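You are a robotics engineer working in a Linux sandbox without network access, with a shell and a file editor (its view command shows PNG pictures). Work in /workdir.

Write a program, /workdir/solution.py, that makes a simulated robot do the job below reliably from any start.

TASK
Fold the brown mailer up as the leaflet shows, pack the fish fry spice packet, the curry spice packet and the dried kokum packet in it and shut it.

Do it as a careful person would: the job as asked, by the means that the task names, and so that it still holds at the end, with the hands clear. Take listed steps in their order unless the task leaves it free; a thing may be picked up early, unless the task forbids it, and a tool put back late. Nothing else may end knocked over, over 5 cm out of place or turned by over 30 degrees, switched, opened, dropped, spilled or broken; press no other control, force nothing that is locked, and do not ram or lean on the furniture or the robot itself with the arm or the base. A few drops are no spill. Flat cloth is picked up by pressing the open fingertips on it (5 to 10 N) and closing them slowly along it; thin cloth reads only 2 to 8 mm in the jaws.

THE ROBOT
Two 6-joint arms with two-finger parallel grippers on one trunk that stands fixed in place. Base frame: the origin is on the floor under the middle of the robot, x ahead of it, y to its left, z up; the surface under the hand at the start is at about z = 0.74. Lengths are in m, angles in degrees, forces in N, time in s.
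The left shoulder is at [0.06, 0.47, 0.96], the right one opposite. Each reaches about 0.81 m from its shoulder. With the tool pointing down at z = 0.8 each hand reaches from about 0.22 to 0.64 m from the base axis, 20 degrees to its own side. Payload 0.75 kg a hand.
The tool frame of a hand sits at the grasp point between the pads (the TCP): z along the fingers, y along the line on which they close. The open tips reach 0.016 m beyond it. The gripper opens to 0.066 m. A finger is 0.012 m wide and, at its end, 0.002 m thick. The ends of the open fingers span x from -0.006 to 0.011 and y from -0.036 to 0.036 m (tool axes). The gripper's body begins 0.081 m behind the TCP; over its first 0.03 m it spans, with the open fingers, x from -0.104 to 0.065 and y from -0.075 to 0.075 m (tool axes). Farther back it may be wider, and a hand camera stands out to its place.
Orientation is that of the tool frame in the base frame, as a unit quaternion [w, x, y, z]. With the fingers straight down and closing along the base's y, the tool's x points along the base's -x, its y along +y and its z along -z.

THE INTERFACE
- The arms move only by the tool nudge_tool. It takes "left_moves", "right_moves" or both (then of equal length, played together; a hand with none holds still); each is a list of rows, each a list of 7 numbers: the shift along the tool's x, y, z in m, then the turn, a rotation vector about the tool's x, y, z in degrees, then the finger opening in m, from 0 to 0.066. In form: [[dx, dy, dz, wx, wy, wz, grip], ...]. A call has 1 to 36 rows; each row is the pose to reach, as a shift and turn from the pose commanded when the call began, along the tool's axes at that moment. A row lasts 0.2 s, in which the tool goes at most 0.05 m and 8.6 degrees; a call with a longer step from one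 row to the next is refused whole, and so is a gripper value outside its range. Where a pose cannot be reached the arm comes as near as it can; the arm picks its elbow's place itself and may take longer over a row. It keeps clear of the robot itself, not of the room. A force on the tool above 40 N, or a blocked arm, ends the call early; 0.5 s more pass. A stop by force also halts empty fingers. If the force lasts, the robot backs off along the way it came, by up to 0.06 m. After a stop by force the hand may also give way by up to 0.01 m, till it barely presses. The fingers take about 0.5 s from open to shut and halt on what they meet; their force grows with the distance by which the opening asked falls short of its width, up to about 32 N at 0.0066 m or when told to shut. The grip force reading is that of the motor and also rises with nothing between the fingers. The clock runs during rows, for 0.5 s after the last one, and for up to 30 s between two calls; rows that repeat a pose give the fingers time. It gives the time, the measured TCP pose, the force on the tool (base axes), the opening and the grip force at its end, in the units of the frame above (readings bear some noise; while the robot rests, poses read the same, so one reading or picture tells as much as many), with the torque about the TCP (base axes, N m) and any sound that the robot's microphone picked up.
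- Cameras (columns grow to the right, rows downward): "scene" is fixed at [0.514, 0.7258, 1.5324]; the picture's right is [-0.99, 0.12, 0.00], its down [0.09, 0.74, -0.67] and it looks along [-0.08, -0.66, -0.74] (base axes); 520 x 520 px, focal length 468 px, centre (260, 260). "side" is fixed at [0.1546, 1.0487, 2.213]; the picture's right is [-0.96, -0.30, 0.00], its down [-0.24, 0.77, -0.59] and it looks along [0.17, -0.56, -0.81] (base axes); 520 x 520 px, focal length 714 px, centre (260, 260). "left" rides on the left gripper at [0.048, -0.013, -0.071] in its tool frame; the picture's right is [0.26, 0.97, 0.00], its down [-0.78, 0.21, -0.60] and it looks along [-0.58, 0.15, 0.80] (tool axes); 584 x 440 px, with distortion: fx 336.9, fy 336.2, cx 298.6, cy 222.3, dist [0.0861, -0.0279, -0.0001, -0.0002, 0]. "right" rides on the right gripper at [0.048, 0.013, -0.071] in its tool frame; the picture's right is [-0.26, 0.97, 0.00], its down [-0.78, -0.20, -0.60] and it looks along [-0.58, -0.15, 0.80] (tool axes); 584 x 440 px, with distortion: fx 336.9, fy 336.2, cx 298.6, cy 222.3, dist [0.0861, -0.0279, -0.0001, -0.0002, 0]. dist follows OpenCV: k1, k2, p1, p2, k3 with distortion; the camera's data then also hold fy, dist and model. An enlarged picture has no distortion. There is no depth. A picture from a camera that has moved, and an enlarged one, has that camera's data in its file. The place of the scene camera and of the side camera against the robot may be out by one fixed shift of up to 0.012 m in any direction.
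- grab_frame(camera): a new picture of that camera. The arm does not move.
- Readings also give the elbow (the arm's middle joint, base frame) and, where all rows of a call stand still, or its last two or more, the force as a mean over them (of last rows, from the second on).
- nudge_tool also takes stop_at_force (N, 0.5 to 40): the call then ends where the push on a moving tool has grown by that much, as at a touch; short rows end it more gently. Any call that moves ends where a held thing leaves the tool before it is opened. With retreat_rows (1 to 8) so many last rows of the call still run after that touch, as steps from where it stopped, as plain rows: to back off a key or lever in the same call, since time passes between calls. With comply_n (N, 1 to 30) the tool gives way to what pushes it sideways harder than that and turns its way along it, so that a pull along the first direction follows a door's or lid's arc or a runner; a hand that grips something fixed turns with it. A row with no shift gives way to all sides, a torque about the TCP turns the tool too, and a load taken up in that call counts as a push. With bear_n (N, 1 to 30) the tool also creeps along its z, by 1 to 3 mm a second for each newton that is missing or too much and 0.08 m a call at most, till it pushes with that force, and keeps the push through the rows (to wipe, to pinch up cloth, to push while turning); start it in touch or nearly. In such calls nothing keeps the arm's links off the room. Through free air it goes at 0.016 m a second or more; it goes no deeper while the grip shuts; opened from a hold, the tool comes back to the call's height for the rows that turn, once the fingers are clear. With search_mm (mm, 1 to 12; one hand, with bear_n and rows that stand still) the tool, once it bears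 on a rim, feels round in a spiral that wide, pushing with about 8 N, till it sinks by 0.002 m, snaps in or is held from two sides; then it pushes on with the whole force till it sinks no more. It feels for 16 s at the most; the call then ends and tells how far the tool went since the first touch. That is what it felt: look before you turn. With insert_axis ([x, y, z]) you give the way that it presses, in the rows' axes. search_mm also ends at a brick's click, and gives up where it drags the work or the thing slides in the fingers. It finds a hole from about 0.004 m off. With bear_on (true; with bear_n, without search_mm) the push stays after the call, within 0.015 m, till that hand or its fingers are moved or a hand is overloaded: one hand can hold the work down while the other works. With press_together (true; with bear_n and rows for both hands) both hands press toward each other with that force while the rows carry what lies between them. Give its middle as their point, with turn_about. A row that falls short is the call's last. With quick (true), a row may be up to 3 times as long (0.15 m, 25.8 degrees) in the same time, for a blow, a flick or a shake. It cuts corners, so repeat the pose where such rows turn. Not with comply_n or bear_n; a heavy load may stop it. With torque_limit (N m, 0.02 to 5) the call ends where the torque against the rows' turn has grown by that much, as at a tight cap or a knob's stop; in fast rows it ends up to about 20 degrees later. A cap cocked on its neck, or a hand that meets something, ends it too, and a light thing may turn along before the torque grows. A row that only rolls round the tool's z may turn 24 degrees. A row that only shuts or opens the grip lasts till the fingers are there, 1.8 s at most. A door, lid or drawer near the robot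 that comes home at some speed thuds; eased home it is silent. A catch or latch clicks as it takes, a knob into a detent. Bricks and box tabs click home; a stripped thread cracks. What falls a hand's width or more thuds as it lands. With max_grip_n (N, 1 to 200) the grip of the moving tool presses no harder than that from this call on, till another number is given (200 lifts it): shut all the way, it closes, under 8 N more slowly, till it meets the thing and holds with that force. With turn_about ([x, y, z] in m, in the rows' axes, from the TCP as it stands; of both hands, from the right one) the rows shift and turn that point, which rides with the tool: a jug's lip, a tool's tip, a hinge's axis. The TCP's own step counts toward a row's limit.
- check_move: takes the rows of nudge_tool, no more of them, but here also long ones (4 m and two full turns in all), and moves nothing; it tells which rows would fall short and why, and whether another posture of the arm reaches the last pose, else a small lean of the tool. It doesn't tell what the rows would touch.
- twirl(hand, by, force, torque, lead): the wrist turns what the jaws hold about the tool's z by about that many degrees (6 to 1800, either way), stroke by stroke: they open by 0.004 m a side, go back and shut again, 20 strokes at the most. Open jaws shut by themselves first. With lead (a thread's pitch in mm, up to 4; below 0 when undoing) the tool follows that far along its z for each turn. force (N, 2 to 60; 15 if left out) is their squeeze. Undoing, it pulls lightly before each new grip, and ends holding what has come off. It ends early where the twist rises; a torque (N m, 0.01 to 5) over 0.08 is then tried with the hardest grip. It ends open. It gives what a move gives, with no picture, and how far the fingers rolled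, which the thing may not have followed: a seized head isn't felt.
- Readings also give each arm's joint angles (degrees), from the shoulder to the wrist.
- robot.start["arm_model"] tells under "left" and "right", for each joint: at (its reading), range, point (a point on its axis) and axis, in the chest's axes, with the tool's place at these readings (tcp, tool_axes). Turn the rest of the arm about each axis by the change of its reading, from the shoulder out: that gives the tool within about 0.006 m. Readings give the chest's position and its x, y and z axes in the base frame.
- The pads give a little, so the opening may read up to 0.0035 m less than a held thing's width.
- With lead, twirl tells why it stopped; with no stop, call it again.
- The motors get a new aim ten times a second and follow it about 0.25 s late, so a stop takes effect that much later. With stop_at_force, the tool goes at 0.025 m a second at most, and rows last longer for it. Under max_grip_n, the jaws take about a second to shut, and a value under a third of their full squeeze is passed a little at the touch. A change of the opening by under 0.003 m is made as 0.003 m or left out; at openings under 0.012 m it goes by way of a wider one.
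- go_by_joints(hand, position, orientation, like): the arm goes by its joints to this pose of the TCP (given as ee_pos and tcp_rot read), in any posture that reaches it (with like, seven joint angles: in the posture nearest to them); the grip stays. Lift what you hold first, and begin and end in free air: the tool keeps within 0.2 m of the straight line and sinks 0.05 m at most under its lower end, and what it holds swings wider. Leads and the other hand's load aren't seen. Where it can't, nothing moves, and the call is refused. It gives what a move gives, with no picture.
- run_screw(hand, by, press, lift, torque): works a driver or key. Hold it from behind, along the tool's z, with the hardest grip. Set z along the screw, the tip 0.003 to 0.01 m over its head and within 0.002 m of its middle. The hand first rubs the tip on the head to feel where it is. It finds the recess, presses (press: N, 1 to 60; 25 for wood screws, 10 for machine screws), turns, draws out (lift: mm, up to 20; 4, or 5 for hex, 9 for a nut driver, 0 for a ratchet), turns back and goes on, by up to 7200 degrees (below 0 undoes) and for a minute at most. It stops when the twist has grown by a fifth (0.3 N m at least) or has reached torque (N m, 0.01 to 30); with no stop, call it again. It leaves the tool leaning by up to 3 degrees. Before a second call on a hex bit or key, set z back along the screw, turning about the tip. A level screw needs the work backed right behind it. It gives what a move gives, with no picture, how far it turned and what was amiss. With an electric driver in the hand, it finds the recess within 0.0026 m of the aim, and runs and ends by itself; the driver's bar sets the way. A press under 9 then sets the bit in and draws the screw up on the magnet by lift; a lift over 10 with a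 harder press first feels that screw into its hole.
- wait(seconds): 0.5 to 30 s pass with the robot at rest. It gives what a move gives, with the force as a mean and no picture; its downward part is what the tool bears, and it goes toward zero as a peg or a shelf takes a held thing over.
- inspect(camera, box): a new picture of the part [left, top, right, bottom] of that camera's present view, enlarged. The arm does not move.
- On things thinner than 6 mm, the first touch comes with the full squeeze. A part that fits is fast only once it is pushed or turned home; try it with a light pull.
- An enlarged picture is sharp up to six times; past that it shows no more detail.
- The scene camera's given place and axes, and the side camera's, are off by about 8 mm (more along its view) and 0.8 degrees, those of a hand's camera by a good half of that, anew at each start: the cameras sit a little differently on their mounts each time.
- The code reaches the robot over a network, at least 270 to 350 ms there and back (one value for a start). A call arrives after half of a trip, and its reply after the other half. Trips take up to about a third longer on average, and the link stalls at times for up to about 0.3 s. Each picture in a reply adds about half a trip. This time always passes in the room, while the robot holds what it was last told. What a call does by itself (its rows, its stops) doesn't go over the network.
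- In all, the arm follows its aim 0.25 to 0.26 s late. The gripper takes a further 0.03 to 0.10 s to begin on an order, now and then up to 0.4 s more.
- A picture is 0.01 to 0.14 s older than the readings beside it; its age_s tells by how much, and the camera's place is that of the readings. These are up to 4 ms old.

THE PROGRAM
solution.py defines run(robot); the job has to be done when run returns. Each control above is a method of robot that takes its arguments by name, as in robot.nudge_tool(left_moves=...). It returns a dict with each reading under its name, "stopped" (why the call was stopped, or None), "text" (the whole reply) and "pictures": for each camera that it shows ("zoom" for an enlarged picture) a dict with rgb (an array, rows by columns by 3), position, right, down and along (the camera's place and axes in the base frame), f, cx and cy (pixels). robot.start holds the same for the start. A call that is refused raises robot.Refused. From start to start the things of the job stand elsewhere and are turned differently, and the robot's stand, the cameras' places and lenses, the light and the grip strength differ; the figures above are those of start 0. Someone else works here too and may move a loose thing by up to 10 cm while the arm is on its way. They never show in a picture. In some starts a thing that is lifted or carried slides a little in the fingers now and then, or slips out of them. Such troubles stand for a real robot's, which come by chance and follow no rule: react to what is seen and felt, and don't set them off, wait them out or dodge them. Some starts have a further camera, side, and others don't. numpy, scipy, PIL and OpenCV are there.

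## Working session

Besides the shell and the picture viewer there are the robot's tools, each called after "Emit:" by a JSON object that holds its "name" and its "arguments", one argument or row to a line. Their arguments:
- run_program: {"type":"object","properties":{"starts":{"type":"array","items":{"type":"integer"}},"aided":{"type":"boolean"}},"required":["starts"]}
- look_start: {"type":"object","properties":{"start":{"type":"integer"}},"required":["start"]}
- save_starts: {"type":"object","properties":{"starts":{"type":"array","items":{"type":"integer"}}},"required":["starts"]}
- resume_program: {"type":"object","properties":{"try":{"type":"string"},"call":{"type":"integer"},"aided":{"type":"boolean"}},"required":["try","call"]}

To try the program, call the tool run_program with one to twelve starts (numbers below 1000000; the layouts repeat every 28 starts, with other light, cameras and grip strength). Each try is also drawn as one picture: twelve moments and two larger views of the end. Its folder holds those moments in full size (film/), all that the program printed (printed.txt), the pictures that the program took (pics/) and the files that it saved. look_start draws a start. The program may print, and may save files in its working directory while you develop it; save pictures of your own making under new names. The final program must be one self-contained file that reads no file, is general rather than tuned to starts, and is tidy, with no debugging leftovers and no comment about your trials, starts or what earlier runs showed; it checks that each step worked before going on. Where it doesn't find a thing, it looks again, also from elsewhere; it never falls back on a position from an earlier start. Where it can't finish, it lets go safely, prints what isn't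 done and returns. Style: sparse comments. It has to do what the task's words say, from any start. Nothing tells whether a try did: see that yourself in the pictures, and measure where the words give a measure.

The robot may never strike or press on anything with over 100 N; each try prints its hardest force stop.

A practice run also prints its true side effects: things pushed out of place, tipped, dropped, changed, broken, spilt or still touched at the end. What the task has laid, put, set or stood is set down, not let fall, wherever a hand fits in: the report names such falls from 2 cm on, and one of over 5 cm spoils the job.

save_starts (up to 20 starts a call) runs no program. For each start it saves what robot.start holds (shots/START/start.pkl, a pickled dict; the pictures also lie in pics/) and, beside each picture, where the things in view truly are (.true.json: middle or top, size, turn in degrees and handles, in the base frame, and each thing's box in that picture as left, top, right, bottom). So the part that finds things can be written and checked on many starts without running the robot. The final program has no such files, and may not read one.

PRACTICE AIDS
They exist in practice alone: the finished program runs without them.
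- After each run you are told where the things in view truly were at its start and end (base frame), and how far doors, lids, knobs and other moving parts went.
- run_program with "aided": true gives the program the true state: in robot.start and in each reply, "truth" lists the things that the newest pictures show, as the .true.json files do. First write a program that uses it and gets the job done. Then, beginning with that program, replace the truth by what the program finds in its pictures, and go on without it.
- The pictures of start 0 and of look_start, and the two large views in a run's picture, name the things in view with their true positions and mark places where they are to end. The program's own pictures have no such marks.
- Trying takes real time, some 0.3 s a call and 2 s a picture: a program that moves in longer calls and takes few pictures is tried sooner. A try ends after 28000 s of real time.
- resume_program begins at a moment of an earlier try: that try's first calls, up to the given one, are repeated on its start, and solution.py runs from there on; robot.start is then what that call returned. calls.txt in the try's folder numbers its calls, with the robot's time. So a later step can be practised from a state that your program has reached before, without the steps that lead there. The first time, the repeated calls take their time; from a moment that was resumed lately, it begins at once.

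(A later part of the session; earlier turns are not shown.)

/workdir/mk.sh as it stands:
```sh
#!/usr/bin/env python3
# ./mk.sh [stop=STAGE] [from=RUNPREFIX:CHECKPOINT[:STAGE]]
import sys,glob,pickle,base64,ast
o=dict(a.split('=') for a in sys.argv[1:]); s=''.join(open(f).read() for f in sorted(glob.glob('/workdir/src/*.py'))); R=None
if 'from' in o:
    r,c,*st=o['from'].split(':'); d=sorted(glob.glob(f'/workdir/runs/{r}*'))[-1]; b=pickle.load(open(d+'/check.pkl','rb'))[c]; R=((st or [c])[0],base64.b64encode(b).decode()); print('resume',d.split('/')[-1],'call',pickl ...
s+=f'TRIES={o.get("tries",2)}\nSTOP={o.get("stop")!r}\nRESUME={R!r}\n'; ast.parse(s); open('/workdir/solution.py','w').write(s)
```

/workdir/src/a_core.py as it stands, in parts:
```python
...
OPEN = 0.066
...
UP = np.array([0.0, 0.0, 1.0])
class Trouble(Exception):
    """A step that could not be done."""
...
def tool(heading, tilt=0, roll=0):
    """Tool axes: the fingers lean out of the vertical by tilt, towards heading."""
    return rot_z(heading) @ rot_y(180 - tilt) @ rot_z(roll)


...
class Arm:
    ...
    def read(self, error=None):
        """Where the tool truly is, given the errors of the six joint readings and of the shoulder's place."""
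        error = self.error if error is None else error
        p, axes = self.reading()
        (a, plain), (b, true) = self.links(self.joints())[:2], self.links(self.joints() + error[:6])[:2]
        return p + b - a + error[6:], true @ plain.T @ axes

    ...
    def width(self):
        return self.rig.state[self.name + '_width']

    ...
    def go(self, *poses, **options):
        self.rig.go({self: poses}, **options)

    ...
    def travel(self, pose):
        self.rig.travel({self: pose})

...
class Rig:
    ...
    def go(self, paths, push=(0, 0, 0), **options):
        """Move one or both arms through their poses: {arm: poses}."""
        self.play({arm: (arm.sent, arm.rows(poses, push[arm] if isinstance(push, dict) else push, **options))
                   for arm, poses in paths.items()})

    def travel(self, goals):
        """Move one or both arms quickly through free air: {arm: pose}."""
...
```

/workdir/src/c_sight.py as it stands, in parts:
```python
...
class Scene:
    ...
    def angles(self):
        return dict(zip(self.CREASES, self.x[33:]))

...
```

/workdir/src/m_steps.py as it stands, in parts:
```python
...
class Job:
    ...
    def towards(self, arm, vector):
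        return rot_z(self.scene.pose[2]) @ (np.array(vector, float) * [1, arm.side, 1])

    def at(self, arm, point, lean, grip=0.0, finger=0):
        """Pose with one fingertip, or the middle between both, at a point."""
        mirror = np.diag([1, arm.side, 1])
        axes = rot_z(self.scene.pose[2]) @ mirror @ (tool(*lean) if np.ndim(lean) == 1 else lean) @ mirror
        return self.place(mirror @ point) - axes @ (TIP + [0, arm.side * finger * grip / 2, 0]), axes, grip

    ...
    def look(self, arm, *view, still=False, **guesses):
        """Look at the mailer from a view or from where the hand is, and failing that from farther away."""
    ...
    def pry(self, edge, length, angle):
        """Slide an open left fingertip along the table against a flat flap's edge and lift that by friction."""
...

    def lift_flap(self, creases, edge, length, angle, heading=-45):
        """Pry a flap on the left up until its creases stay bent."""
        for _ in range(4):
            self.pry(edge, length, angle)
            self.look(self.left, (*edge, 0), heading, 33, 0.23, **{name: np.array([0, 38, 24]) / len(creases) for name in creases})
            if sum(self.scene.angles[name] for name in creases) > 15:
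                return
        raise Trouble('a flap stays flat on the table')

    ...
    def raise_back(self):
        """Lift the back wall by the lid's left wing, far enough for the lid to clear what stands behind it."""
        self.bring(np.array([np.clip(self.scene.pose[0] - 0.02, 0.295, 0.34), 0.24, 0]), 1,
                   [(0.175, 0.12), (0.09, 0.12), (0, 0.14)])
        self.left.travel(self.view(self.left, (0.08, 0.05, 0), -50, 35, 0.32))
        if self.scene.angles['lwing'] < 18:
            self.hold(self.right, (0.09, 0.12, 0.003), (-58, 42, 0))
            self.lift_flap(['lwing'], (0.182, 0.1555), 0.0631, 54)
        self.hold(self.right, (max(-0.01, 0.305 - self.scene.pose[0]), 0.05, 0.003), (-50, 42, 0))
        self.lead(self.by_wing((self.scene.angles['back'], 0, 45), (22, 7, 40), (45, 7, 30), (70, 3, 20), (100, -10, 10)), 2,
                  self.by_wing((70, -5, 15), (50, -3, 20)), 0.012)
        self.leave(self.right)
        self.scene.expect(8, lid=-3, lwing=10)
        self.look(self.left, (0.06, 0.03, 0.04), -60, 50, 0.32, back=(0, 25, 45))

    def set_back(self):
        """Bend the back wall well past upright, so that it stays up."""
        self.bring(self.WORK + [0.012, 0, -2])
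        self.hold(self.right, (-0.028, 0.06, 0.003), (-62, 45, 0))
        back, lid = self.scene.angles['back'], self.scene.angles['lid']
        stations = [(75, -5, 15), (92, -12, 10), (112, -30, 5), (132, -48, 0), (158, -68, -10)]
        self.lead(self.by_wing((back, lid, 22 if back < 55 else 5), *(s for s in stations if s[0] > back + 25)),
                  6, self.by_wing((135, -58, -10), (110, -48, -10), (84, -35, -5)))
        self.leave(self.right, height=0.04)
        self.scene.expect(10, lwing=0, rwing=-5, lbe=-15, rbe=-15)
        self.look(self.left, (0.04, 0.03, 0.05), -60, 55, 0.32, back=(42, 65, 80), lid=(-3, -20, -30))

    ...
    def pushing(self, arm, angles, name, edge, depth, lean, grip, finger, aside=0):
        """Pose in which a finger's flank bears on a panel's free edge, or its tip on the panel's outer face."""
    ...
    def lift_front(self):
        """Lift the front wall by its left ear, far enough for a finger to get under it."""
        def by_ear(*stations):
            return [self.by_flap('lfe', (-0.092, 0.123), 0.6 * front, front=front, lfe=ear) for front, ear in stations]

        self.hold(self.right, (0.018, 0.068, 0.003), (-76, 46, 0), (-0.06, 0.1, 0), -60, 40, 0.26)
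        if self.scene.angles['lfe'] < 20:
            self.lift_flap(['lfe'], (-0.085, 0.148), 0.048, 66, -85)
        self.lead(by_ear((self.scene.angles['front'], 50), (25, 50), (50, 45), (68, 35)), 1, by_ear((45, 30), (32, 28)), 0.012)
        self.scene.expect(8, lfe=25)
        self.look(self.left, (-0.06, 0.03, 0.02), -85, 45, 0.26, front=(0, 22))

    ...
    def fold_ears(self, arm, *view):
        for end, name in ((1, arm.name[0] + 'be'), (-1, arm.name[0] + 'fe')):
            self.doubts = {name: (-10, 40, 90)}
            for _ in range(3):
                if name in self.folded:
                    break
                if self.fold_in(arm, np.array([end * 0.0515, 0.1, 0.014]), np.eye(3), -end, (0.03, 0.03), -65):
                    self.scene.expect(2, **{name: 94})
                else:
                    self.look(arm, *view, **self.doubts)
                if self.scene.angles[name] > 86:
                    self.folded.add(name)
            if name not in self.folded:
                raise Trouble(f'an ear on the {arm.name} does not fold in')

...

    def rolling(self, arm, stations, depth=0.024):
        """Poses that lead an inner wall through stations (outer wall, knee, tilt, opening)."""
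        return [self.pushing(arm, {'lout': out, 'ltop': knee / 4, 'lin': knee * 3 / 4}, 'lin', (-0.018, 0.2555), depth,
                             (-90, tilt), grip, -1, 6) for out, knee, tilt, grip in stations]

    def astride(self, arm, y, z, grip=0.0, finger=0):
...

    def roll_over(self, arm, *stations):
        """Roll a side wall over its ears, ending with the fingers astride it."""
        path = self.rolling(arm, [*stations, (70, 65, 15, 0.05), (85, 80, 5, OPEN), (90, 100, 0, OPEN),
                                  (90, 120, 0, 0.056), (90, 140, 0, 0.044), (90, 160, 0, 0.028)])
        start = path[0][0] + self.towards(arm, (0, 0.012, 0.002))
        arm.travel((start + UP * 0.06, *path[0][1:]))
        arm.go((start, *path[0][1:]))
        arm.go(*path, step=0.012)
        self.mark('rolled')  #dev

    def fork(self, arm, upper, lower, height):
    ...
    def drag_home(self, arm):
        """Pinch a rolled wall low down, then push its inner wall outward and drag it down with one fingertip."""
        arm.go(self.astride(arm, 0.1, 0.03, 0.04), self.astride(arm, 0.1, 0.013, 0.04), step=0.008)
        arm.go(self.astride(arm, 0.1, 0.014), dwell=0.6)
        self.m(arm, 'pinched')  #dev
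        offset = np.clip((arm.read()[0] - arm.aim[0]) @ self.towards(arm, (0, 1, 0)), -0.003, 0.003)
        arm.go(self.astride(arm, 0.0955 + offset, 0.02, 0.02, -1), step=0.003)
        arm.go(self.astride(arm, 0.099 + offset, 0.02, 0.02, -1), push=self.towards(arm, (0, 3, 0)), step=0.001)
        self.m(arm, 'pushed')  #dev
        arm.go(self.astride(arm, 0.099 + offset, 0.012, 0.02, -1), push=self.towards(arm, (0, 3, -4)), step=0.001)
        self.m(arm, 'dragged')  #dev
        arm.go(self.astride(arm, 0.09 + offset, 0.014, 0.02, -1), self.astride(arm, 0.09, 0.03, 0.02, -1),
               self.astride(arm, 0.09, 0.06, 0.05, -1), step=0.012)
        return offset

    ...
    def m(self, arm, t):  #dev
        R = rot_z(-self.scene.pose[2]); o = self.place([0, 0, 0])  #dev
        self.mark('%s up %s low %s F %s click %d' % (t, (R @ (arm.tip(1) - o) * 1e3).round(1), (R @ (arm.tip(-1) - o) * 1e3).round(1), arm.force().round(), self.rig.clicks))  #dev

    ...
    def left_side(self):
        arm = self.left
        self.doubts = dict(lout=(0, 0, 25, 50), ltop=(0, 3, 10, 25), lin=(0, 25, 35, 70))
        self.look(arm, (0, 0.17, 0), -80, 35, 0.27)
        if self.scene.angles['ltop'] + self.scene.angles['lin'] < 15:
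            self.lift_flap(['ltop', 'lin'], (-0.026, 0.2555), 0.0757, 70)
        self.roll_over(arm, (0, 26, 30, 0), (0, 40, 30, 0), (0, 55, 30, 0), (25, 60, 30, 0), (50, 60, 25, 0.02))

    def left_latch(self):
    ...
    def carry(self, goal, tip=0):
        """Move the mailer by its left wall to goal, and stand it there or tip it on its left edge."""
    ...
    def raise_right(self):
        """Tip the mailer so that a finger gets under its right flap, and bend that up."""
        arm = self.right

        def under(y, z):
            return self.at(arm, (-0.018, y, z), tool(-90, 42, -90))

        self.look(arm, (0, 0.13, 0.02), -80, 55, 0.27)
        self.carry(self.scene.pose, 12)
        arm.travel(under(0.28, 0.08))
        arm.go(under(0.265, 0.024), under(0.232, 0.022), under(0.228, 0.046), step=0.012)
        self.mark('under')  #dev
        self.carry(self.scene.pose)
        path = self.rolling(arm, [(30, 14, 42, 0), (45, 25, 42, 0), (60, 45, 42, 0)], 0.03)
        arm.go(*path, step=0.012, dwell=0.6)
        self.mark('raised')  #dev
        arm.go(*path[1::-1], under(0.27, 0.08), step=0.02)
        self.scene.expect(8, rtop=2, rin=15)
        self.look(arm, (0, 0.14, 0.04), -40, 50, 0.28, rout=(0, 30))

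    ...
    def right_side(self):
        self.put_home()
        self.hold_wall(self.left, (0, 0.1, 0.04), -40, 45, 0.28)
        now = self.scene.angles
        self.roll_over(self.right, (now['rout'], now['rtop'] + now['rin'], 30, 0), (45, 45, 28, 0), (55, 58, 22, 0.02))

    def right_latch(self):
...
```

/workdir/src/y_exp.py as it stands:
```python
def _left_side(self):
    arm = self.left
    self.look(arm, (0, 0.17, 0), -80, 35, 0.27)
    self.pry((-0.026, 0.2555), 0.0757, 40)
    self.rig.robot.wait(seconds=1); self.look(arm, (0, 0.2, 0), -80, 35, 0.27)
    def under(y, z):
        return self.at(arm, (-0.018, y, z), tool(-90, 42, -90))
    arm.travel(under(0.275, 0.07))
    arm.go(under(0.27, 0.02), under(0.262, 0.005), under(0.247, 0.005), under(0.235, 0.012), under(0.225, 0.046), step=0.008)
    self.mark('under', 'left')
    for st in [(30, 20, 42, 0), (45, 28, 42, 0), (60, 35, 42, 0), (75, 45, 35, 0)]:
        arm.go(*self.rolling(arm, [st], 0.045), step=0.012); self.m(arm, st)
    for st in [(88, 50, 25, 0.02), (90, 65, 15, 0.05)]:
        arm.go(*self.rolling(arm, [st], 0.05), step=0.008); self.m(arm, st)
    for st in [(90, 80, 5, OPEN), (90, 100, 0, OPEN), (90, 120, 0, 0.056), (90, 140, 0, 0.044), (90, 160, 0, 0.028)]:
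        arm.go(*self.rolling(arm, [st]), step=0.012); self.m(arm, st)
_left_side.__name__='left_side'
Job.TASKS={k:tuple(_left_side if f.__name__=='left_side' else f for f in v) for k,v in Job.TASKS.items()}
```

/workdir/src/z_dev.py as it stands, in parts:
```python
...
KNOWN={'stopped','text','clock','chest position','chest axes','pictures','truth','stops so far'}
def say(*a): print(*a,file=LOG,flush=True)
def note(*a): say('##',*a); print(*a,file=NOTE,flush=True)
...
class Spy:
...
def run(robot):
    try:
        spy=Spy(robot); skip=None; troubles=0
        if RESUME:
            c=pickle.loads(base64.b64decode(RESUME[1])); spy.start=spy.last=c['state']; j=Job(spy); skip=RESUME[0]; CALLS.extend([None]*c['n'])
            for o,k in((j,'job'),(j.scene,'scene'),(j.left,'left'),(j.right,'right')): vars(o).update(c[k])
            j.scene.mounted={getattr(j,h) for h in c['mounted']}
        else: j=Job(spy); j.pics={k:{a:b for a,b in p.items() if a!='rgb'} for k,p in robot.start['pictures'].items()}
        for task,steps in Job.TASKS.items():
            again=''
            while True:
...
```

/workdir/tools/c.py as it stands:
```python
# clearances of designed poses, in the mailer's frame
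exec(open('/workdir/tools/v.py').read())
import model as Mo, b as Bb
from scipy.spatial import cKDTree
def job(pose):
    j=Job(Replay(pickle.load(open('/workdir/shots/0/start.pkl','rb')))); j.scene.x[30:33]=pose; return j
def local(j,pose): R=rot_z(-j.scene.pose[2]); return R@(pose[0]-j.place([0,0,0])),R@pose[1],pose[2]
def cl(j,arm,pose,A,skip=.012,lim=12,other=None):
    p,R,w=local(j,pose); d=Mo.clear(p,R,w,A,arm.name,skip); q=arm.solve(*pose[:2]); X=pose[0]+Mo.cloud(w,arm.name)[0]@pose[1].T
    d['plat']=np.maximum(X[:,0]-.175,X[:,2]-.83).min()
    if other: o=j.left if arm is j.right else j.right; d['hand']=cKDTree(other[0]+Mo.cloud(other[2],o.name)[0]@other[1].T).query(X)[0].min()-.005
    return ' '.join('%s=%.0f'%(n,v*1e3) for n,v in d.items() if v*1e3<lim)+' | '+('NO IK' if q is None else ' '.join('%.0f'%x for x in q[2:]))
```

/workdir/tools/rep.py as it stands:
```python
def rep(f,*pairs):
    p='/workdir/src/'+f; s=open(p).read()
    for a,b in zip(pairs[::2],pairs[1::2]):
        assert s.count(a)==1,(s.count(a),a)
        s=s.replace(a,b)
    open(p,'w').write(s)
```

```bash
cd /workdir && rm src/y_exp.py && python3 - <<'E'
exec(open('/workdir/tools/rep.py').read())
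rep('m_steps.py',
'''    def lift_flap(self, creases, edge, length, angle, heading=-45):
        """Pry a flap on the left up until its creases stay bent."""
        for _ in range(4):
            self.pry(edge, length, angle)
            self.look(self.left, (*edge, 0), heading, 33, 0.23, **{name: np.array([0, 38, 24]) / len(creases) for name in creases})
            if sum(self.scene.angles[name] for name in creases) > 15:
                return
''','''    def lift_flap(self, creases, edge, length, angle, least, heading=-45):
        """Pry a flap on the left up until its creases stay bent by the least angle."""
        guesses = np.array([0, 2.5, 1.6]) * least / len(creases)
        for _ in range(4):
            self.pry(edge, length, angle)
            self.look(self.left, (*edge, 0), heading, 33, 0.23, **dict.fromkeys(creases, guesses))
            if sum(self.scene.angles[name] for name in creases) > least:
                return
            angle += 3
''',
"0.0631, 54)","0.0631, 54, 15)","0.048, 66, -85)","0.048, 66, 15, -85)",
'''    def rolling(self, arm, stations, depth=0.024):
        """Poses that lead an inner wall through stations (outer wall, knee, tilt, opening)."""
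        return [self.pushing(arm, {'lout': out, 'ltop': knee / 4, 'lin': knee * 3 / 4}, 'lin', (-0.018, 0.2555), depth,
                             (-90, tilt), grip, -1, 6) for out, knee, tilt, grip in stations]
''','''    def rolling(self, arm, *stations):
        """Poses that lead an inner wall through stations (outer wall, knee, tilt, opening, depth)."""
        return [self.pushing(arm, {'lout': out, 'ltop': knee / 4, 'lin': knee * 3 / 4}, 'lin', (-0.018, 0.2555), depth,
                             (-90, tilt), grip, -1, 6) for out, knee, tilt, grip, depth in stations]

    def under(self, arm, y, z):
        return self.at(arm, (-0.018, y, z), tool(-90, 42, -90))
''',
'''    def roll_over(self, arm, *stations):
        """Roll a side wall over its ears, ending with the fingers astride it."""
        path = self.rolling(arm, [*stations, (70, 65, 15, 0.05), (85, 80, 5, OPEN), (90, 100, 0, OPEN),
                                  (90, 120, 0, 0.056), (90, 140, 0, 0.044), (90, 160, 0, 0.028)])
        start = path[0][0] + self.towards(arm, (0, 0.012, 0.002))
        arm.travel((start + UP * 0.06, *path[0][1:]))
        arm.go((start, *path[0][1:]))
        arm.go(*path, step=0.012)
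        self.mark('rolled')  #dev
''','''    def roll_over(self, arm, *lead_in):
        """Roll a side wall over its ears, ending with the fingers astride it.

        The finger bears near the knee at first and slides out from there, so that both of the knee's creases bend.
        """
        path = self.rolling(arm, (45, 28, 42, 0, 0.045), (60, 35, 42, 0, 0.045), (75, 45, 35, 0, 0.045), (88, 50, 25, 0.02, 0.05),
                            (90, 65, 15, 0.05, 0.05), (90, 82, 5, OPEN, 0.036), (90, 100, 0, OPEN, 0.026),
                            (90, 120, 0, 0.056, 0.024), (90, 140, 0, 0.044, 0.024), (90, 160, 0, 0.028, 0.024))
        arm.travel(lead_in[0])
        arm.go(*lead_in[1:], step=0.01)
        self.mark('under')  #dev
        arm.go(*path[:8], step=0.012)
        self.mark('120')  #dev
        arm.go(*path[8:], step=0.012)
        self.mark('rolled')  #dev
''',
'''        self.m(arm, 'pinched')  #dev
''','''        self.m(arm, 'pinched')  #dev
        if not 0.006 < arm.width() < 0.013:
            raise Trouble(f'the {arm.name} side wall is not rolled over')
''',
'''        if self.scene.angles['ltop'] + self.scene.angles['lin'] < 15:
            self.lift_flap(['ltop', 'lin'], (-0.026, 0.2555), 0.0757, 70)
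        self.roll_over(arm, (0, 26, 30, 0), (0, 40, 30, 0), (0, 55, 30, 0), (25, 60, 30, 0), (50, 60, 25, 0.02))
''','''        if sum(self.scene.angles[name] for name in self.doubts) < 9:
            self.lift_flap(['ltop', 'lin'], (-0.026, 0.2555), 0.0757, 45, 9)
        self.roll_over(arm, *(self.under(arm, *point) for point in (
            (0.275, 0.07), (0.27, 0.02), (0.262, 0.005), (0.247, 0.005), (0.235, 0.012), (0.222, 0.04))))
''',
'''        arm = self.right

        def under(y, z):
            return self.at(arm, (-0.018, y, z), tool(-90, 42, -90))

        self.look(arm, (0, 0.13, 0.02), -80, 55, 0.27)
        self.carry(self.scene.pose, 12)
        arm.travel(under(0.28, 0.08))
        arm.go(under(0.265, 0.024), under(0.232, 0.022), under(0.228, 0.046), step=0.012)
''','''        arm = self.right
        self.look(arm, (0, 0.13, 0.02), -80, 55, 0.27)
        self.carry(self.scene.pose, 12)
        arm.travel(self.under(arm, 0.28, 0.08))
        arm.go(*(self.under(arm, *point) for point in ((0.265, 0.024), (0.232, 0.022), (0.228, 0.046))), step=0.012)
''',
"self.rolling(arm, [(30, 14, 42, 0), (45, 25, 42, 0), (60, 45, 42, 0)], 0.03)","self.rolling(arm, (30, 14, 42, 0, 0.03), (45, 25, 42, 0, 0.03), (60, 45, 42, 0, 0.03))",
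"under(0.27, 0.08), step=0.02)","self.under(arm, 0.27, 0.08), step=0.02)",
'''        now = self.scene.angles
        self.roll_over(self.right, (now['rout'], now['rtop'] + now['rin'], 30, 0), (45, 45, 28, 0), (55, 58, 22, 0.02))
''','''        self.roll_over(self.right, *(self.under(self.right, *point) for point in ((0.275, 0.11), (0.26, 0.05), (0.225, 0.045))))
''',
"for end, name in ((1, arm.name[0] + 'be'), (-1, arm.name[0] + 'fe')):","for end, name in ((-1, arm.name[0] + 'fe'), (1, arm.name[0] + 'be')):",
'''        stations = [(75, -5, 15), (92, -12, 10), (112, -30, 5), (132, -48, 0), (158, -68, -10)]
''','''        stations = [(75, -5, 15), (92, -12, 10), (112, -30, 5), (132, -48, 0), (158, -68, -10)]
        V = VARIANT % 3; note('variant', V)  #dev
        stations += [[], [(166, -72, -12)], [(161, -69, -10), (160, -69, -10), (128, -50, -5), (163, -70, -10)]][V]  #dev
''')
rep('z_dev.py',"        spy=Spy(robot);","        global VARIANT; VARIANT=int(abs(robot.start['right_ee_pos'][0])*1e4+.5)\n        spy=Spy(robot);","def say(*a)","VARIANT=0\ndef say(*a)")
E
python3 - <<'E'
import pickle
for s in range(28):
    r=pickle.load(open(f'/workdir/shots/{s}/start.pkl','rb')); print(s,int(abs(r['right_ee_pos'][0])*1e4+.5)%3,end=' | ')
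E
cat > /tmp/t.py <<'E'
exec(open('/workdir/tools/c.py').read())
j=job((0.385,0.235,-4)); arm=j.left
A=dict(front=90,back=80,lid=-25,lfe=94,lbe=94)
for st in [(45, 28, 42, 0, 0.045), (60, 35, 42, 0, 0.045), (75, 45, 35, 0, 0.045), (88, 50, 25, 0.02, 0.05),(90, 65, 15, 0.05, 0.05), (90, 82, 5, OPEN, 0.036), (90, 100, 0, OPEN, 0.026)]:
    print(st,cl(j,arm,j.rolling(arm,st)[0],dict(A,lout=st[0],ltop=st[1]/2,lin=st[1]/2)))
j=job((0.33,0.11,2)); arm=j.right
A=dict(front=90,back=89,lid=-25,rfe=94,rbe=94,lout=90,ltop=90,lin=90,lfe=90,lbe=90)
for pt in ((0.275, 0.11), (0.26, 0.05), (0.225, 0.045)): print(pt,cl(j,arm,j.under(arm,*pt),dict(A,rout=30,rtop=2,rin=2)))
for st in [(45, 28, 42, 0, 0.045), (60, 35, 42, 0, 0.045), (75, 45, 35, 0, 0.045), (88, 50, 25, 0.02, 0.05),(90, 65, 15, 0.05, 0.05), (90, 82, 5, OPEN, 0.036), (90, 100, 0, OPEN, 0.026)]:
    print(st,cl(j,arm,j.rolling(arm,st)[0],dict(A,rout=st[0],rtop=st[1]/2,rin=st[1]/2),other=j.at(j.left,(-0.012, 0.093, 0.072), (-75, 55, 0))))
E
./mk.sh tries=1 stop=pack; python3 /tmp/t.py
```

```text
0 0 | 1 0 | 2 2 | 3 0 | 4 2 | 5 1 | 6 0 | 7 2 | 8 2 | 9 1 | 10 1 | 11 1 | 12 1 | 13 2 | 14 1 | 15 0 | 16 2 | 17 2 | 18 1 | 19 0 | 20 2 | 21 2 | 22 1 | 23 2 | 24 1 | 25 0 | 26 0 | 27 1 | (45, 28, 42, 0, 0.045) lin=3 | 126 51 59 -57
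(60, 35, 42, 0, 0.045) lin=7 | 128 52 58 -53
(75, 45, 35, 0, 0.045) lin=10 | 129 49 50 -42
(88, 50, 25, 0.02, 0.05) lin=11 | 129 39 42 -27
(90, 65, 15, 0.05, 0.05)  | 128 23 38 -10
(90, 82, 5, 0.066, 0.036)  | 126 5 39 13
(90, 100, 0, 0.066, 0.026)  | 125 -4 39 24
(0.275, 0.11)  | 128 69 39 -27
(0.26, 0.05)  | 127 84 35 -43
(0.225, 0.045) rin=4 | 123 85 33 -40
(45, 28, 42, 0, 0.045) rin=3 | 118 81 25 -30
(60, 35, 42, 0, 0.045) rin=7 | 113 73 24 -18
(75, 45, 35, 0, 0.045) rin=10 | 102 41 25 17
(88, 50, 25, 0.02, 0.05) rin=11 | 92 16 34 43
(90, 65, 15, 0.05, 0.05)  | 85 4 45 55
(90, 82, 5, 0.066, 0.036)  | 72 -3 61 62
(90, 100, 0, 0.066, 0.026)  | 63 -6 69 64
```

```bash
cd /workdir && python3 - <<'E'
exec(open('/workdir/tools/rep.py').read())
rep('m_steps.py','''        self.roll_over(self.right, *(self.under(self.right, *point) for point in ((0.275, 0.11), (0.26, 0.05), (0.225, 0.045))))
''','''        now = self.scene.angles
        (p, axes, grip), = self.rolling(self.right, (min(now['rout'], 35), min(now['rtop'] + now['rin'], 20), 42, 0, 0.03))
        self.roll_over(self.right, *((p + self.towards(self.right, (0, y, z)), axes, grip) for y, z in ((0.07, 0.07), (0.015, 0), (0, 0))))
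''')
E
./mk.sh tries=1 stop=pack; python3 tools/dry.py 0 2>&1 | tail -8
```

```text
0 116 calls 269 s FAILED Trouble('the left side wall is not rolled over') [('left_latch', 1259), ('latch', 1239), ('drag_home', 1200)] {('front_wall', 1094, 'l', 'hands'): -3}
```

Emit:
{"name": "run_program", "arguments": {
  "starts": [0,25,11,18,2,7],
  "aided": true
}}

```text
start 0: the program ran to its end; ended at 415 s after 208 calls; force stops 0; side effects: none; picture: runs/071_start0/film.png
truly, at the start (base frame, m): brown mailer middle [0.381, 0.212, 0.741], turned -76.0 degrees; fish fry spice packet middle [0.361, -0.252, 0.752], turned -93.0 degrees; brown mailer inside top [0.385, 0.213, 0.743], turned -76.0 degrees; curry spice packet middle [0.455, -0.262, 0.752], turned -100.0 degrees; dried kokum packet middle [0.55, -0.271, 0.752], turned -94.0 degrees; brown mailer right front ear middle [0.327, 0.072, 0.741], turned to -0.0 degrees (shut 90.0, open 0.0); brown mailer right outer wall middle [0.416, 0.076, 0.741], turned to -0.0 degrees (shut 90.0, open 0.0); brown mailer front wall middle [0.296, 0.19, 0.741], turned to -0.0 degrees (shut 90.0, open 0.0); brown mailer right wall top middle [0.425, 0.038, 0.741], turned to 0.0 degrees (shut 90.0, open 0.0); brown mailer right inner wall middle [0.435, 0.0, 0.741], turned to 0.0 degrees (shut 90.0, open 0.0); brown mailer right back ear middle [0.495, 0.114, 0.741], turned to 0.0 degrees (shut 90.0, open 0.0); brown mailer back wall middle [0.466, 0.234, 0.741], turned to -0.0 degrees (shut 90.0, open 0.0); brown mailer left front ear middle [0.267, 0.309, 0.741], turned to -0.0 degrees (shut 90.0, open 0.0); brown mailer left outer wall middle [0.346, 0.347, 0.741], turned to -0.0 degrees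 (shut 90.0, open 0.0); brown mailer right lid wing middle [0.578, 0.14, 0.741], turned to 0.0 degrees (shut 90.0, open 0.0); brown mailer lid middle [0.55, 0.255, 0.741], turned to -0.0 degrees (shut 90.0, open 0.0)
truly, at the end (base frame, m): brown mailer middle [0.323, 0.117, 0.742], turned -88.0 degrees; fish fry spice packet middle [0.361, -0.252, 0.752], turned -93.0 degrees; brown mailer inside top [0.327, 0.117, 0.743], turned -88.0 degrees; curry spice packet middle [0.455, -0.262, 0.752], turned -100.0 degrees; dried kokum packet middle [0.55, -0.271, 0.752], turned -94.0 degrees; brown mailer right wall top middle [0.327, 0.017, 0.815], turned to 80.7 degrees (shut 90.0, open 0.0); brown mailer left wall top middle [0.319, 0.217, 0.814], turned to 94.8 degrees (shut 90.0, open 0.0); brown mailer right lid wing middle [0.409, 0.002, 0.854], turned to -6.2 degrees (shut 90.0, open 0.0); brown mailer left lid wing middle [0.398, 0.239, 0.855], turned to -3.3 degrees (shut 90.0, open 0.0); brown mailer right inner wall middle [0.327, 0.021, 0.78], turned to 98.7 degrees (shut 90.0, open 0.0); brown mailer right outer wall middle [0.327, 0.014, 0.778], turned to 89.7 degrees (shut 90.0, open 0.0); brown mailer right front ear middle [0.299, 0.016, 0.776], turned to 89.5 degrees (shut 90.0, open 0.0); brown mailer right back ear middle [0.356, 0.018, 0.777], turned to 89.5 degrees (shut 90.0, open 0.0); brown mailer left inner wall middle [0.319, 0.213, 0.778], turned to 84.9 degrees (shut 90.0, open 0.0); brown mailer left outer wall middle [0.319, 0.22, 0.778], turned to 89.7 degrees (shut 90.0, open 0.0); brown mailer left front ear middle [0.29, 0.216, 0.776], turned to 89.5 degrees (shut 90.0, open 0.0)
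truly, parts that move: brown mailer right front ear turns from 90 (shut) to 0 (open) degrees: -0 at the start, -7.2 to 172 on the way, 89.5 at the end; brown mailer right outer wall turns from 90 (shut) to 0 (open) degrees: -0 at the start, -0 to 90.4 on the way, 89.7 at the end; brown mailer front wall turns from 90 (shut) to 0 (open) degrees: -0 at the start, -0 to 137.3 on the way, 90.3 at the end; brown mailer right wall top turns from 90 (shut) to 0 (open) degrees: 0 at the start, -0.1 to 99 on the way, 80.7 at the end; brown mailer right inner wall turns from 90 (shut) to 0 (open) degrees: 0 at the start, 0 to 111.8 on the way, 98.7 at the end; brown mailer right back ear turns from 90 (shut) to 0 (open) degrees: 0 at the start, -30.7 to 172 on the way, 89.5 at the end; brown mailer back wall turns from 90 (shut) to 0 (open) degrees: -0 at the start, -0 to 148 on the way, 89.3 at the end; brown mailer left front ear turns from 90 (shut) to 0 (open) degrees: -0 at the start, -4.9 to 172 on the way, 89.5 at the end

start 25: the program ran to its end; ended at 661 s after 328 calls; force stops 1, the hardest at 43 N; side effects: spice mailer left side is still touched; spice mailer left inner is still touched; picture: runs/071_start25/film.png
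truly, at the start (base frame, m): brown mailer middle [0.376, 0.14, 0.741], turned -62.0 degrees; fish fry spice packet middle [0.651, -0.174, 0.752], turned 126.0 degrees; brown mailer inside top [0.379, 0.142, 0.743], turned -62.0 degrees; curry spice packet middle [0.571, -0.226, 0.752], turned 119.0 degrees; dried kokum packet middle [0.492, -0.278, 0.752], turned 125.0 degrees; brown mailer front wall middle [0.298, 0.099, 0.741], turned to -0.0 degrees (shut 90.0, open 0.0); brown mailer right front ear middle [0.357, -0.009, 0.741], turned to -0.0 degrees (shut 90.0, open 0.0); brown mailer right outer wall middle [0.442, 0.017, 0.741], turned to -0.0 degrees (shut 90.0, open 0.0); brown mailer right wall top middle [0.46, -0.019, 0.741], turned to 0.0 degrees (shut 90.0, open 0.0); brown mailer back wall middle [0.453, 0.182, 0.741], turned to -0.0 degrees (shut 90.0, open 0.0); brown mailer right back ear middle [0.51, 0.072, 0.741], turned to 0.0 degrees (shut 90.0, open 0.0); brown mailer left front ear middle [0.242, 0.208, 0.741], turned to -0.0 degrees (shut 90.0, open 0.0); brown mailer right inner wall middle [0.479, -0.053, 0.741], turned to 0.0 degrees (shut 90.0, open 0.0); brown mailer left outer wall middle [0.31, 0.264, 0.741], turned to -0.0 degrees (shut 90.0, open 0.0); brown mailer left back ear middle [0.394, 0.289, 0.741], turned to 0.0 degrees (shut 90.0, open 0.0); brown mailer left wall top middle [0.291, 0.299, 0.741], turned to 0.0 degrees (shut 90.0, open 0.0)
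truly, at the end (base frame, m): brown mailer middle [0.366, 0.236, 0.741], turned -93.0 degrees; fish fry spice packet middle [0.651, -0.174, 0.752], turned 126.0 degrees; brown mailer inside top [0.37, 0.236, 0.743], turned -93.0 degrees; curry spice packet middle [0.571, -0.226, 0.752], turned 119.0 degrees; dried kokum packet middle [0.492, -0.278, 0.752], turned 125.0 degrees; brown mailer left inner wall middle [0.372, 0.333, 0.78], turned to 101.9 degrees (shut 90.0, open 0.0); brown mailer left outer wall middle [0.372, 0.339, 0.778], turned to 90.3 degrees (shut 90.0, open 0.0); brown mailer left front ear middle [0.343, 0.337, 0.776], turned to 89.8 degrees (shut 90.0, open 0.0); brown mailer left wall top middle [0.372, 0.335, 0.815], turned to 78.4 degrees (shut 90.0, open 0.0); brown mailer left back ear middle [0.4, 0.334, 0.776], turned to 89.8 degrees (shut 90.0, open 0.0); brown mailer front wall middle [0.315, 0.239, 0.778], turned to 90.2 degrees (shut 90.0, open 0.0); brown mailer left lid wing middle [0.452, 0.351, 0.855], turned to -3.2 degrees (shut 90.0, open 0.0); brown mailer back wall middle [0.418, 0.233, 0.778], turned to 90.1 degrees (shut 90.0, open 0.0); brown mailer lid middle [0.445, 0.232, 0.856], turned to -33.3 degrees (shut 90.0, open 0.0); brown mailer right wall top middle [0.359, 0.085, 0.8], turned to 41.3 degrees (shut 90.0, open 0.0); brown mailer right inner wall middle [0.36, 0.117, 0.82], turned to 63.0 degrees (shut 90.0, open 0.0)
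truly, parts that move: brown mailer front wall turns from 90 (shut) to 0 (open) degrees: -0 at the start, -0 to 135 on the way, 90.2 at the end; brown mailer right front ear turns from 90 (shut) to 0 (open) degrees: -0 at the start, -9.9 to 172 on the way, 92.3 at the end; brown mailer right outer wall turns from 90 (shut) to 0 (open) degrees: -0 at the start, -0 to 90.4 on the way, 49.3 at the end; brown mailer right wall top turns from 90 (shut) to 0 (open) degrees: 0 at the start, -0.2 to 98.9 on the way, 41.3 at the end; brown mailer back wall turns from 90 (shut) to 0 (open) degrees: -0 at the start, -0 to 148.7 on the way, 90.1 at the end; brown mailer right back ear turns from 90 (shut) to 0 (open) degrees: 0 at the start, -33.6 to 172 on the way, 92.8 at the end; brown mailer left front ear turns from 90 (shut) to 0 (open) degrees: -0 at the start, -0.6 to 172 on the way, 89.8 at the end; brown mailer right inner wall turns from 90 (shut) to 0 (open) degrees: 0 at the start, 0 to 111.5 on the way, 63 at the end
TROUBLE a move was cut short
TROUBLE the right flap stays flat on the table
FAILED Trouble('the right flap stays flat on the table')

start 11: the program ran to its end; ended at 542 s after 272 calls; force stops 1, the hardest at 44 N; side effects: spice mailer left roll is still touched; picture: runs/071_start11/film.png
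truly, at the start (base frame, m): brown mailer middle [0.342, 0.041, 0.741], turned -94.0 degrees; fish fry spice packet middle [0.364, -0.317, 0.752], turned -81.0 degrees; brown mailer inside top [0.346, 0.041, 0.743], turned -94.0 degrees; curry spice packet middle [0.459, -0.307, 0.752], turned -88.0 degrees; dried kokum packet middle [0.553, -0.296, 0.752], turned -82.0 degrees; narrow parcel tray middle [0.459, -0.307, 0.745], turned -84.0 degrees; brown mailer right inner wall middle [0.325, -0.177, 0.741], turned to 0.0 degrees (shut 90.0, open 0.0); brown mailer right wall top middle [0.328, -0.138, 0.741], turned to 0.0 degrees (shut 90.0, open 0.0); brown mailer front wall middle [0.254, 0.048, 0.741], turned to -0.0 degrees (shut 90.0, open 0.0); brown mailer right front ear middle [0.246, -0.075, 0.741], turned to -0.0 degrees (shut 90.0, open 0.0); brown mailer right outer wall middle [0.331, -0.099, 0.741], turned to -0.0 degrees (shut 90.0, open 0.0); brown mailer back wall middle [0.43, 0.034, 0.741], turned to -0.0 degrees (shut 90.0, open 0.0); brown mailer left front ear middle [0.265, 0.17, 0.741], turned to -0.0 degrees (shut 90.0, open 0.0); brown mailer right back ear middle [0.419, -0.088, 0.741], turned to 0.0 degrees (shut 90.0, open 0.0); brown mailer left outer wall middle [0.353, 0.18, 0.741], turned to -0.0 degrees (shut 90.0, open 0.0); brown mailer left back ear middle [0.438, 0.157, 0.741], turned to 0.0 degrees (shut 90.0, open 0.0)
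truly, at the end (base frame, m): brown mailer middle [0.326, 0.112, 0.742], turned -88.0 degrees; fish fry spice packet middle [0.367, -0.313, 0.752], turned -82.0 degrees; brown mailer inside top [0.33, 0.112, 0.743], turned -88.0 degrees; curry spice packet middle [0.459, -0.307, 0.752], turned -88.0 degrees; dried kokum packet middle [0.553, -0.296, 0.752], turned -82.0 degrees; brown mailer left wall top middle [0.323, 0.212, 0.814], turned to 94.9 degrees (shut 90.0, open 0.0); brown mailer left inner wall middle [0.323, 0.209, 0.778], turned to 85.4 degrees (shut 90.0, open 0.0); brown mailer left outer wall middle [0.322, 0.215, 0.778], turned to 89.7 degrees (shut 90.0, open 0.0); brown mailer left front ear middle [0.293, 0.211, 0.777], turned to 89.5 degrees (shut 90.0, open 0.0); brown mailer left back ear middle [0.352, 0.213, 0.777], turned to 89.5 degrees (shut 90.0, open 0.0); brown mailer left lid wing middle [0.403, 0.233, 0.855], turned to -3.0 degrees (shut 90.0, open 0.0); brown mailer front wall middle [0.274, 0.11, 0.778], turned to 89.1 degrees (shut 90.0, open 0.0); brown mailer back wall middle [0.378, 0.114, 0.778], turned to 88.8 degrees (shut 90.0, open 0.0); brown mailer lid middle [0.406, 0.115, 0.857], turned to -31.6 degrees (shut 90.0, open 0.0); brown mailer right wall top middle [0.331, -0.037, 0.802], turned to 52.5 degrees (shut 90.0, open 0.0); brown mailer right outer wall middle [0.33, -0.015, 0.77], turned to 50.4 degrees (shut 90.0, open 0.0)
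truly, parts that move: brown mailer right inner wall turns from 90 (shut) to 0 (open) degrees: 0 at the start, 0 to 111.1 on the way, 63.3 at the end; brown mailer right wall top turns from 90 (shut) to 0 (open) degrees: 0 at the start, -0.2 to 99.1 on the way, 52.5 at the end; brown mailer front wall turns from 90 (shut) to 0 (open) degrees: -0 at the start, -0 to 136 on the way, 89.1 at the end; brown mailer right front ear turns from 90 (shut) to 0 (open) degrees: -0 at the start, -12.8 to 172 on the way, 89 at the end; brown mailer right outer wall turns from 90 (shut) to 0 (open) degrees: -0 at the start, -0 to 90.4 on the way, 50.4 at the end; brown mailer back wall turns from 90 (shut) to 0 (open) degrees: -0 at the start, -0 to 150.1 on the way, 88.8 at the end; brown mailer left front ear turns from 90 (shut) to 0 (open) degrees: -0 at the start, -2.4 to 172 on the way, 89.5 at the end; brown mailer right back ear turns from 90 (shut) to 0 (open) degrees: 0 at the start, -38 to 172 on the way, 89 at the end
TROUBLE the right side wall does not latch
TROUBLE a move was cut short
FAILED Trouble('a move was cut short')

start 18: the program ran to its end; ended at 436 s after 217 calls; force stops 0; side effects: none; picture: runs/071_start18/film.png
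truly, at the start (base frame, m): brown mailer middle [0.451, 0.259, 0.741], turned -70.0 degrees; fish fry spice packet middle [0.614, -0.249, 0.752], turned 67.0 degrees; brown mailer inside top [0.454, 0.26, 0.743], turned -70.0 degrees; curry spice packet middle [0.529, -0.207, 0.752], turned 60.0 degrees; dried kokum packet middle [0.444, -0.165, 0.752], turned 66.0 degrees; brown mailer right front ear middle [0.412, 0.114, 0.741], turned to -0.0 degrees (shut 90.0, open 0.0); brown mailer front wall middle [0.368, 0.228, 0.741], turned to -0.0 degrees (shut 90.0, open 0.0); brown mailer right outer wall middle [0.499, 0.127, 0.741], turned to -0.0 degrees (shut 90.0, open 0.0); narrow parcel tray middle [0.529, -0.207, 0.745], turned 64.0 degrees; brown mailer right wall top middle [0.513, 0.09, 0.741], turned to 0.0 degrees (shut 90.0, open 0.0); brown mailer left front ear middle [0.327, 0.344, 0.741], turned to -0.0 degrees (shut 90.0, open 0.0); brown mailer right inner wall middle [0.526, 0.053, 0.741], turned to 0.0 degrees (shut 90.0, open 0.0); brown mailer right back ear middle [0.574, 0.173, 0.741], turned to 0.0 degrees (shut 90.0, open 0.0); brown mailer back wall middle [0.533, 0.289, 0.741], turned to -0.0 degrees (shut 90.0, open 0.0); brown mailer left outer wall middle [0.402, 0.39, 0.741], turned to -0.0 degrees (shut 90.0, open 0.0); brown mailer left wall top middle [0.389, 0.428, 0.741], turned to 0.0 degrees (shut 90.0, open 0.0)
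truly, at the end (base frame, m): brown mailer middle [0.323, 0.126, 0.742], turned -88.0 degrees; fish fry spice packet middle [0.614, -0.249, 0.752], turned 67.0 degrees; brown mailer inside top [0.327, 0.126, 0.743], turned -88.0 degrees; curry spice packet middle [0.529, -0.207, 0.752], turned 60.0 degrees; dried kokum packet middle [0.444, -0.165, 0.752], turned 66.0 degrees; brown mailer right wall top middle [0.326, 0.026, 0.814], turned to 92.9 degrees (shut 90.0, open 0.0); brown mailer left wall top middle [0.321, 0.226, 0.814], turned to 94.9 degrees (shut 90.0, open 0.0); brown mailer right lid wing middle [0.409, 0.01, 0.853], turned to -10.5 degrees (shut 90.0, open 0.0); brown mailer left lid wing middle [0.399, 0.247, 0.855], turned to -3.2 degrees (shut 90.0, open 0.0); brown mailer right outer wall middle [0.327, 0.022, 0.778], turned to 89.6 degrees (shut 90.0, open 0.0); brown mailer right inner wall middle [0.326, 0.029, 0.779], turned to 86.5 degrees (shut 90.0, open 0.0); brown mailer right front ear middle [0.298, 0.025, 0.777], turned to 89.5 degrees (shut 90.0, open 0.0); brown mailer left inner wall middle [0.321, 0.222, 0.778], turned to 84.6 degrees (shut 90.0, open 0.0); brown mailer left outer wall middle [0.32, 0.229, 0.778], turned to 89.6 degrees (shut 90.0, open 0.0); brown mailer right back ear middle [0.355, 0.026, 0.777], turned to 89.5 degrees (shut 90.0, open 0.0); brown mailer left front ear middle [0.292, 0.225, 0.777], turned to 89.5 degrees (shut 90.0, open 0.0)
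truly, parts that move: brown mailer right front ear turns from 90 (shut) to 0 (open) degrees: -0 at the start, -10.1 to 172 on the way, 89.5 at the end; brown mailer front wall turns from 90 (shut) to 0 (open) degrees: -0 at the start, -0 to 138.8 on the way, 90 at the end; brown mailer right outer wall turns from 90 (shut) to 0 (open) degrees: -0 at the start, -0 to 90.4 on the way, 89.6 at the end; brown mailer right wall top turns from 90 (shut) to 0 (open) degrees: 0 at the start, -0.2 to 99 on the way, 92.9 at the end; brown mailer left front ear turns from 90 (shut) to 0 (open) degrees: -0 at the start, -9.1 to 172 on the way, 89.5 at the end; brown mailer right inner wall turns from 90 (shut) to 0 (open) degrees: 0 at the start, 0 to 111.6 on the way, 86.5 at the end; brown mailer right back ear turns from 90 (shut) to 0 (open) degrees: 0 at the start, -38.4 to 172 on the way, 89.5 at the end; brown mailer back wall turns from 90 (shut) to 0 (open) degrees: -0 at the start, -0.1 to 150.9 on the way, 89.8 at the end

start 2: the program ran to its end; ended at 612 s after 302 calls; force stops 0; side effects: none; picture: runs/071_start2/film.png
truly, at the start (base frame, m): brown mailer middle [0.364, 0.18, 0.741], turned -88.0 degrees; fish fry spice packet middle [0.482, -0.341, 0.752], turned 43.0 degrees; brown mailer inside top [0.368, 0.18, 0.743], turned -88.0 degrees; curry spice packet middle [0.42, -0.269, 0.752], turned 36.0 degrees; dried kokum packet middle [0.359, -0.197, 0.752], turned 42.0 degrees; narrow parcel tray middle [0.42, -0.269, 0.745], turned 40.0 degrees; brown mailer right outer wall middle [0.368, 0.04, 0.741], turned to -0.0 degrees (shut 90.0, open 0.0); brown mailer right front ear middle [0.281, 0.055, 0.741], turned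 to -0.0 degrees (shut 90.0, open 0.0); brown mailer right wall top middle [0.37, 0.001, 0.741], turned to 0.0 degrees (shut 90.0, open 0.0); brown mailer right back ear middle [0.454, 0.06, 0.741], turned to 0.0 degrees (shut 90.0, open 0.0); brown mailer right inner wall middle [0.371, -0.038, 0.741], turned to 0.0 degrees (shut 90.0, open 0.0); brown mailer front wall middle [0.277, 0.178, 0.741], turned to -0.0 degrees (shut 90.0, open 0.0); brown mailer back wall middle [0.452, 0.183, 0.741], turned to -0.0 degrees (shut 90.0, open 0.0); brown mailer right lid wing middle [0.541, 0.067, 0.741], turned to 0.0 degrees (shut 90.0, open 0.0); brown mailer lid middle [0.539, 0.186, 0.741], turned to -0.0 degrees (shut 90.0, open 0.0); brown mailer left front ear middle [0.274, 0.3, 0.741], turned to -0.0 degrees (shut 90.0, open 0.0)
truly, at the end (base frame, m): brown mailer middle [0.317, 0.103, 0.742], turned -83.0 degrees; fish fry spice packet middle [0.482, -0.341, 0.752], turned 43.0 degrees; brown mailer inside top [0.321, 0.103, 0.743], turned -83.0 degrees; curry spice packet middle [0.42, -0.269, 0.752], turned 36.0 degrees; dried kokum packet middle [0.359, -0.197, 0.752], turned 42.0 degrees; brown mailer right wall top middle [0.33, 0.003, 0.814], turned to 93.5 degrees (shut 90.0, open 0.0); brown mailer left wall top middle [0.305, 0.202, 0.814], turned to 94.9 degrees (shut 90.0, open 0.0); brown mailer right lid wing middle [0.412, -0.005, 0.855], turned to -8.7 degrees (shut 90.0, open 0.0); brown mailer left lid wing middle [0.38, 0.23, 0.856], turned to -2.1 degrees (shut 90.0, open 0.0); brown mailer right outer wall middle [0.33, 0.0, 0.778], turned to 89.6 degrees (shut 90.0, open 0.0); brown mailer right inner wall middle [0.329, 0.007, 0.778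], turned to 85.9 degrees (shut 90.0, open 0.0); brown mailer right front ear middle [0.301, 0.0, 0.777], turned to 89.5 degrees (shut 90.0, open 0.0); brown mailer right back ear middle [0.359, 0.007, 0.777], turned to 89.5 degrees (shut 90.0, open 0.0); brown mailer left inner wall middle [0.305, 0.199, 0.778], turned to 85.4 degrees (shut 90.0, open 0.0); brown mailer left outer wall middle [0.304, 0.206, 0.778], turned to 89.7 degrees (shut 90.0, open 0.0); brown mailer left front ear middle [0.276, 0.199, 0.777], turned to 89.5 degrees (shut 90.0, open 0.0)
truly, parts that move: brown mailer right outer wall turns from 90 (shut) to 0 (open) degrees: -0 at the start, -0 to 90.4 on the way, 89.6 at the end; brown mailer right front ear turns from 90 (shut) to 0 (open) degrees: -0 at the start, -2.1 to 172 on the way, 89.5 at the end; brown mailer right wall top turns from 90 (shut) to 0 (open) degrees: 0 at the start, -0.1 to 99 on the way, 93.5 at the end; brown mailer right back ear turns from 90 (shut) to 0 (open) degrees: 0 at the start, -33.9 to 172 on the way, 89.5 at the end; brown mailer right inner wall turns from 90 (shut) to 0 (open) degrees: 0 at the start, 0 to 111.1 on the way, 85.9 at the end; brown mailer front wall turns from 90 (shut) to 0 (open) degrees: -0 at the start, -0 to 135.5 on the way, 88.4 at the end; brown mailer back wall turns from 90 (shut) to 0 (open) degrees: -0 at the start, -0 to 148.7 on the way, 88.7 at the end; brown mailer right lid wing turns from 90 (shut) to 0 (open) degrees: 0 at the start, -21.2 to 0.1 on the way, -8.7 at the end
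TROUBLE the right side wall does not latch

start 7: the program ran to its end; ended at 474 s after 231 calls; force stops 0; side effects: none; picture: runs/071_start7/film.png
truly, at the start (base frame, m): brown mailer middle [0.33, 0.129, 0.741], turned -64.0 degrees; fish fry spice packet middle [0.418, -0.326, 0.752], turned -93.0 degrees; brown mailer inside top [0.334, 0.131, 0.743], turned -64.0 degrees; curry spice packet middle [0.512, -0.336, 0.752], turned -100.0 degrees; dried kokum packet middle [0.606, -0.346, 0.752], turned -94.0 degrees; brown mailer right outer wall middle [0.392, 0.003, 0.741], turned to -0.0 degrees (shut 90.0, open 0.0); brown mailer right front ear middle [0.306, -0.019, 0.741], turned to -0.0 degrees (shut 90.0, open 0.0); brown mailer front wall middle [0.251, 0.09, 0.741], turned to -0.0 degrees (shut 90.0, open 0.0); narrow parcel tray middle [0.512, -0.336, 0.745], turned -96.0 degrees; brown mailer right wall top middle [0.409, -0.033, 0.741], turned to 0.0 degrees (shut 90.0, open 0.0); brown mailer right back ear middle [0.462, 0.056, 0.741], turned to 0.0 degrees (shut 90.0, open 0.0); brown mailer back wall middle [0.41, 0.167, 0.741], turned to -0.0 degrees (shut 90.0, open 0.0); brown mailer right inner wall middle [0.426, -0.068, 0.741], turned to 0.0 degrees (shut 90.0, open 0.0); brown mailer right lid wing middle [0.538, 0.098, 0.741], turned to 0.0 degrees (shut 90.0, open 0.0); brown mailer lid middle [0.487, 0.205, 0.741], turned to -0.0 degrees (shut 90.0, open 0.0); brown mailer left front ear middle [0.199, 0.201, 0.741], turned to -0.0 degrees (shut 90.0, open 0.0)
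truly, at the end (base frame, m): brown mailer middle [0.316, 0.12, 0.742], turned -88.0 degrees; fish fry spice packet middle [0.418, -0.326, 0.752], turned -93.0 degrees; brown mailer inside top [0.32, 0.12, 0.743], turned -88.0 degrees; curry spice packet middle [0.512, -0.336, 0.752], turned -100.0 degrees; dried kokum packet middle [0.606, -0.346, 0.752], turned -94.0 degrees; brown mailer right wall top middle [0.319, 0.02, 0.814], turned to 93.7 degrees (shut 90.0, open 0.0); brown mailer left wall top middle [0.314, 0.22, 0.814], turned to 94.9 degrees (shut 90.0, open 0.0); brown mailer right lid wing middle [0.4, 0.004, 0.855], turned to -10.6 degrees (shut 90.0, open 0.0); brown mailer left lid wing middle [0.39, 0.241, 0.856], turned to -3.1 degrees (shut 90.0, open 0.0); brown mailer right outer wall middle [0.319, 0.017, 0.778], turned to 89.6 degrees (shut 90.0, open 0.0); brown mailer right inner wall middle [0.319, 0.024, 0.778], turned to 85.7 degrees (shut 90.0, open 0.0); brown mailer right front ear middle [0.29, 0.019, 0.777], turned to 89.5 degrees (shut 90.0, open 0.0); brown mailer left inner wall middle [0.314, 0.216, 0.778], turned to 84.5 degrees (shut 90.0, open 0.0); brown mailer left outer wall middle [0.313, 0.223, 0.778], turned to 89.6 degrees (shut 90.0, open 0.0); brown mailer right back ear middle [0.348, 0.021, 0.777], turned to 89.5 degrees (shut 90.0, open 0.0); brown mailer left front ear middle [0.285, 0.219, 0.777], turned to 89.5 degrees (shut 90.0, open 0.0)
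truly, parts that move: brown mailer right outer wall turns from 90 (shut) to 0 (open) degrees: -0 at the start, -0 to 90.4 on the way, 89.6 at the end; brown mailer right front ear turns from 90 (shut) to 0 (open) degrees: -0 at the start, -20.2 to 172 on the way, 89.5 at the end; brown mailer front wall turns from 90 (shut) to 0 (open) degrees: -0 at the start, -0 to 135.8 on the way, 90.3 at the end; brown mailer right wall top turns from 90 (shut) to 0 (open) degrees: 0 at the start, -0.2 to 99 on the way, 93.7 at the end; brown mailer right back ear turns from 90 (shut) to 0 (open) degrees: 0 at the start, -39.4 to 172 on the way, 89.5 at the end; brown mailer back wall turns from 90 (shut) to 0 (open) degrees: -0 at the start, -0 to 150.1 on the way, 89.7 at the end; brown mailer right inner wall turns from 90 (shut) to 0 (open) degrees: 0 at the start, 0 to 110.4 on the way, 85.7 at the end; brown mailer right lid wing turns from 90 (shut) to 0 (open) degrees: 0 at the start, -23.8 to 0.1 on the way, -10.6 at the end
```

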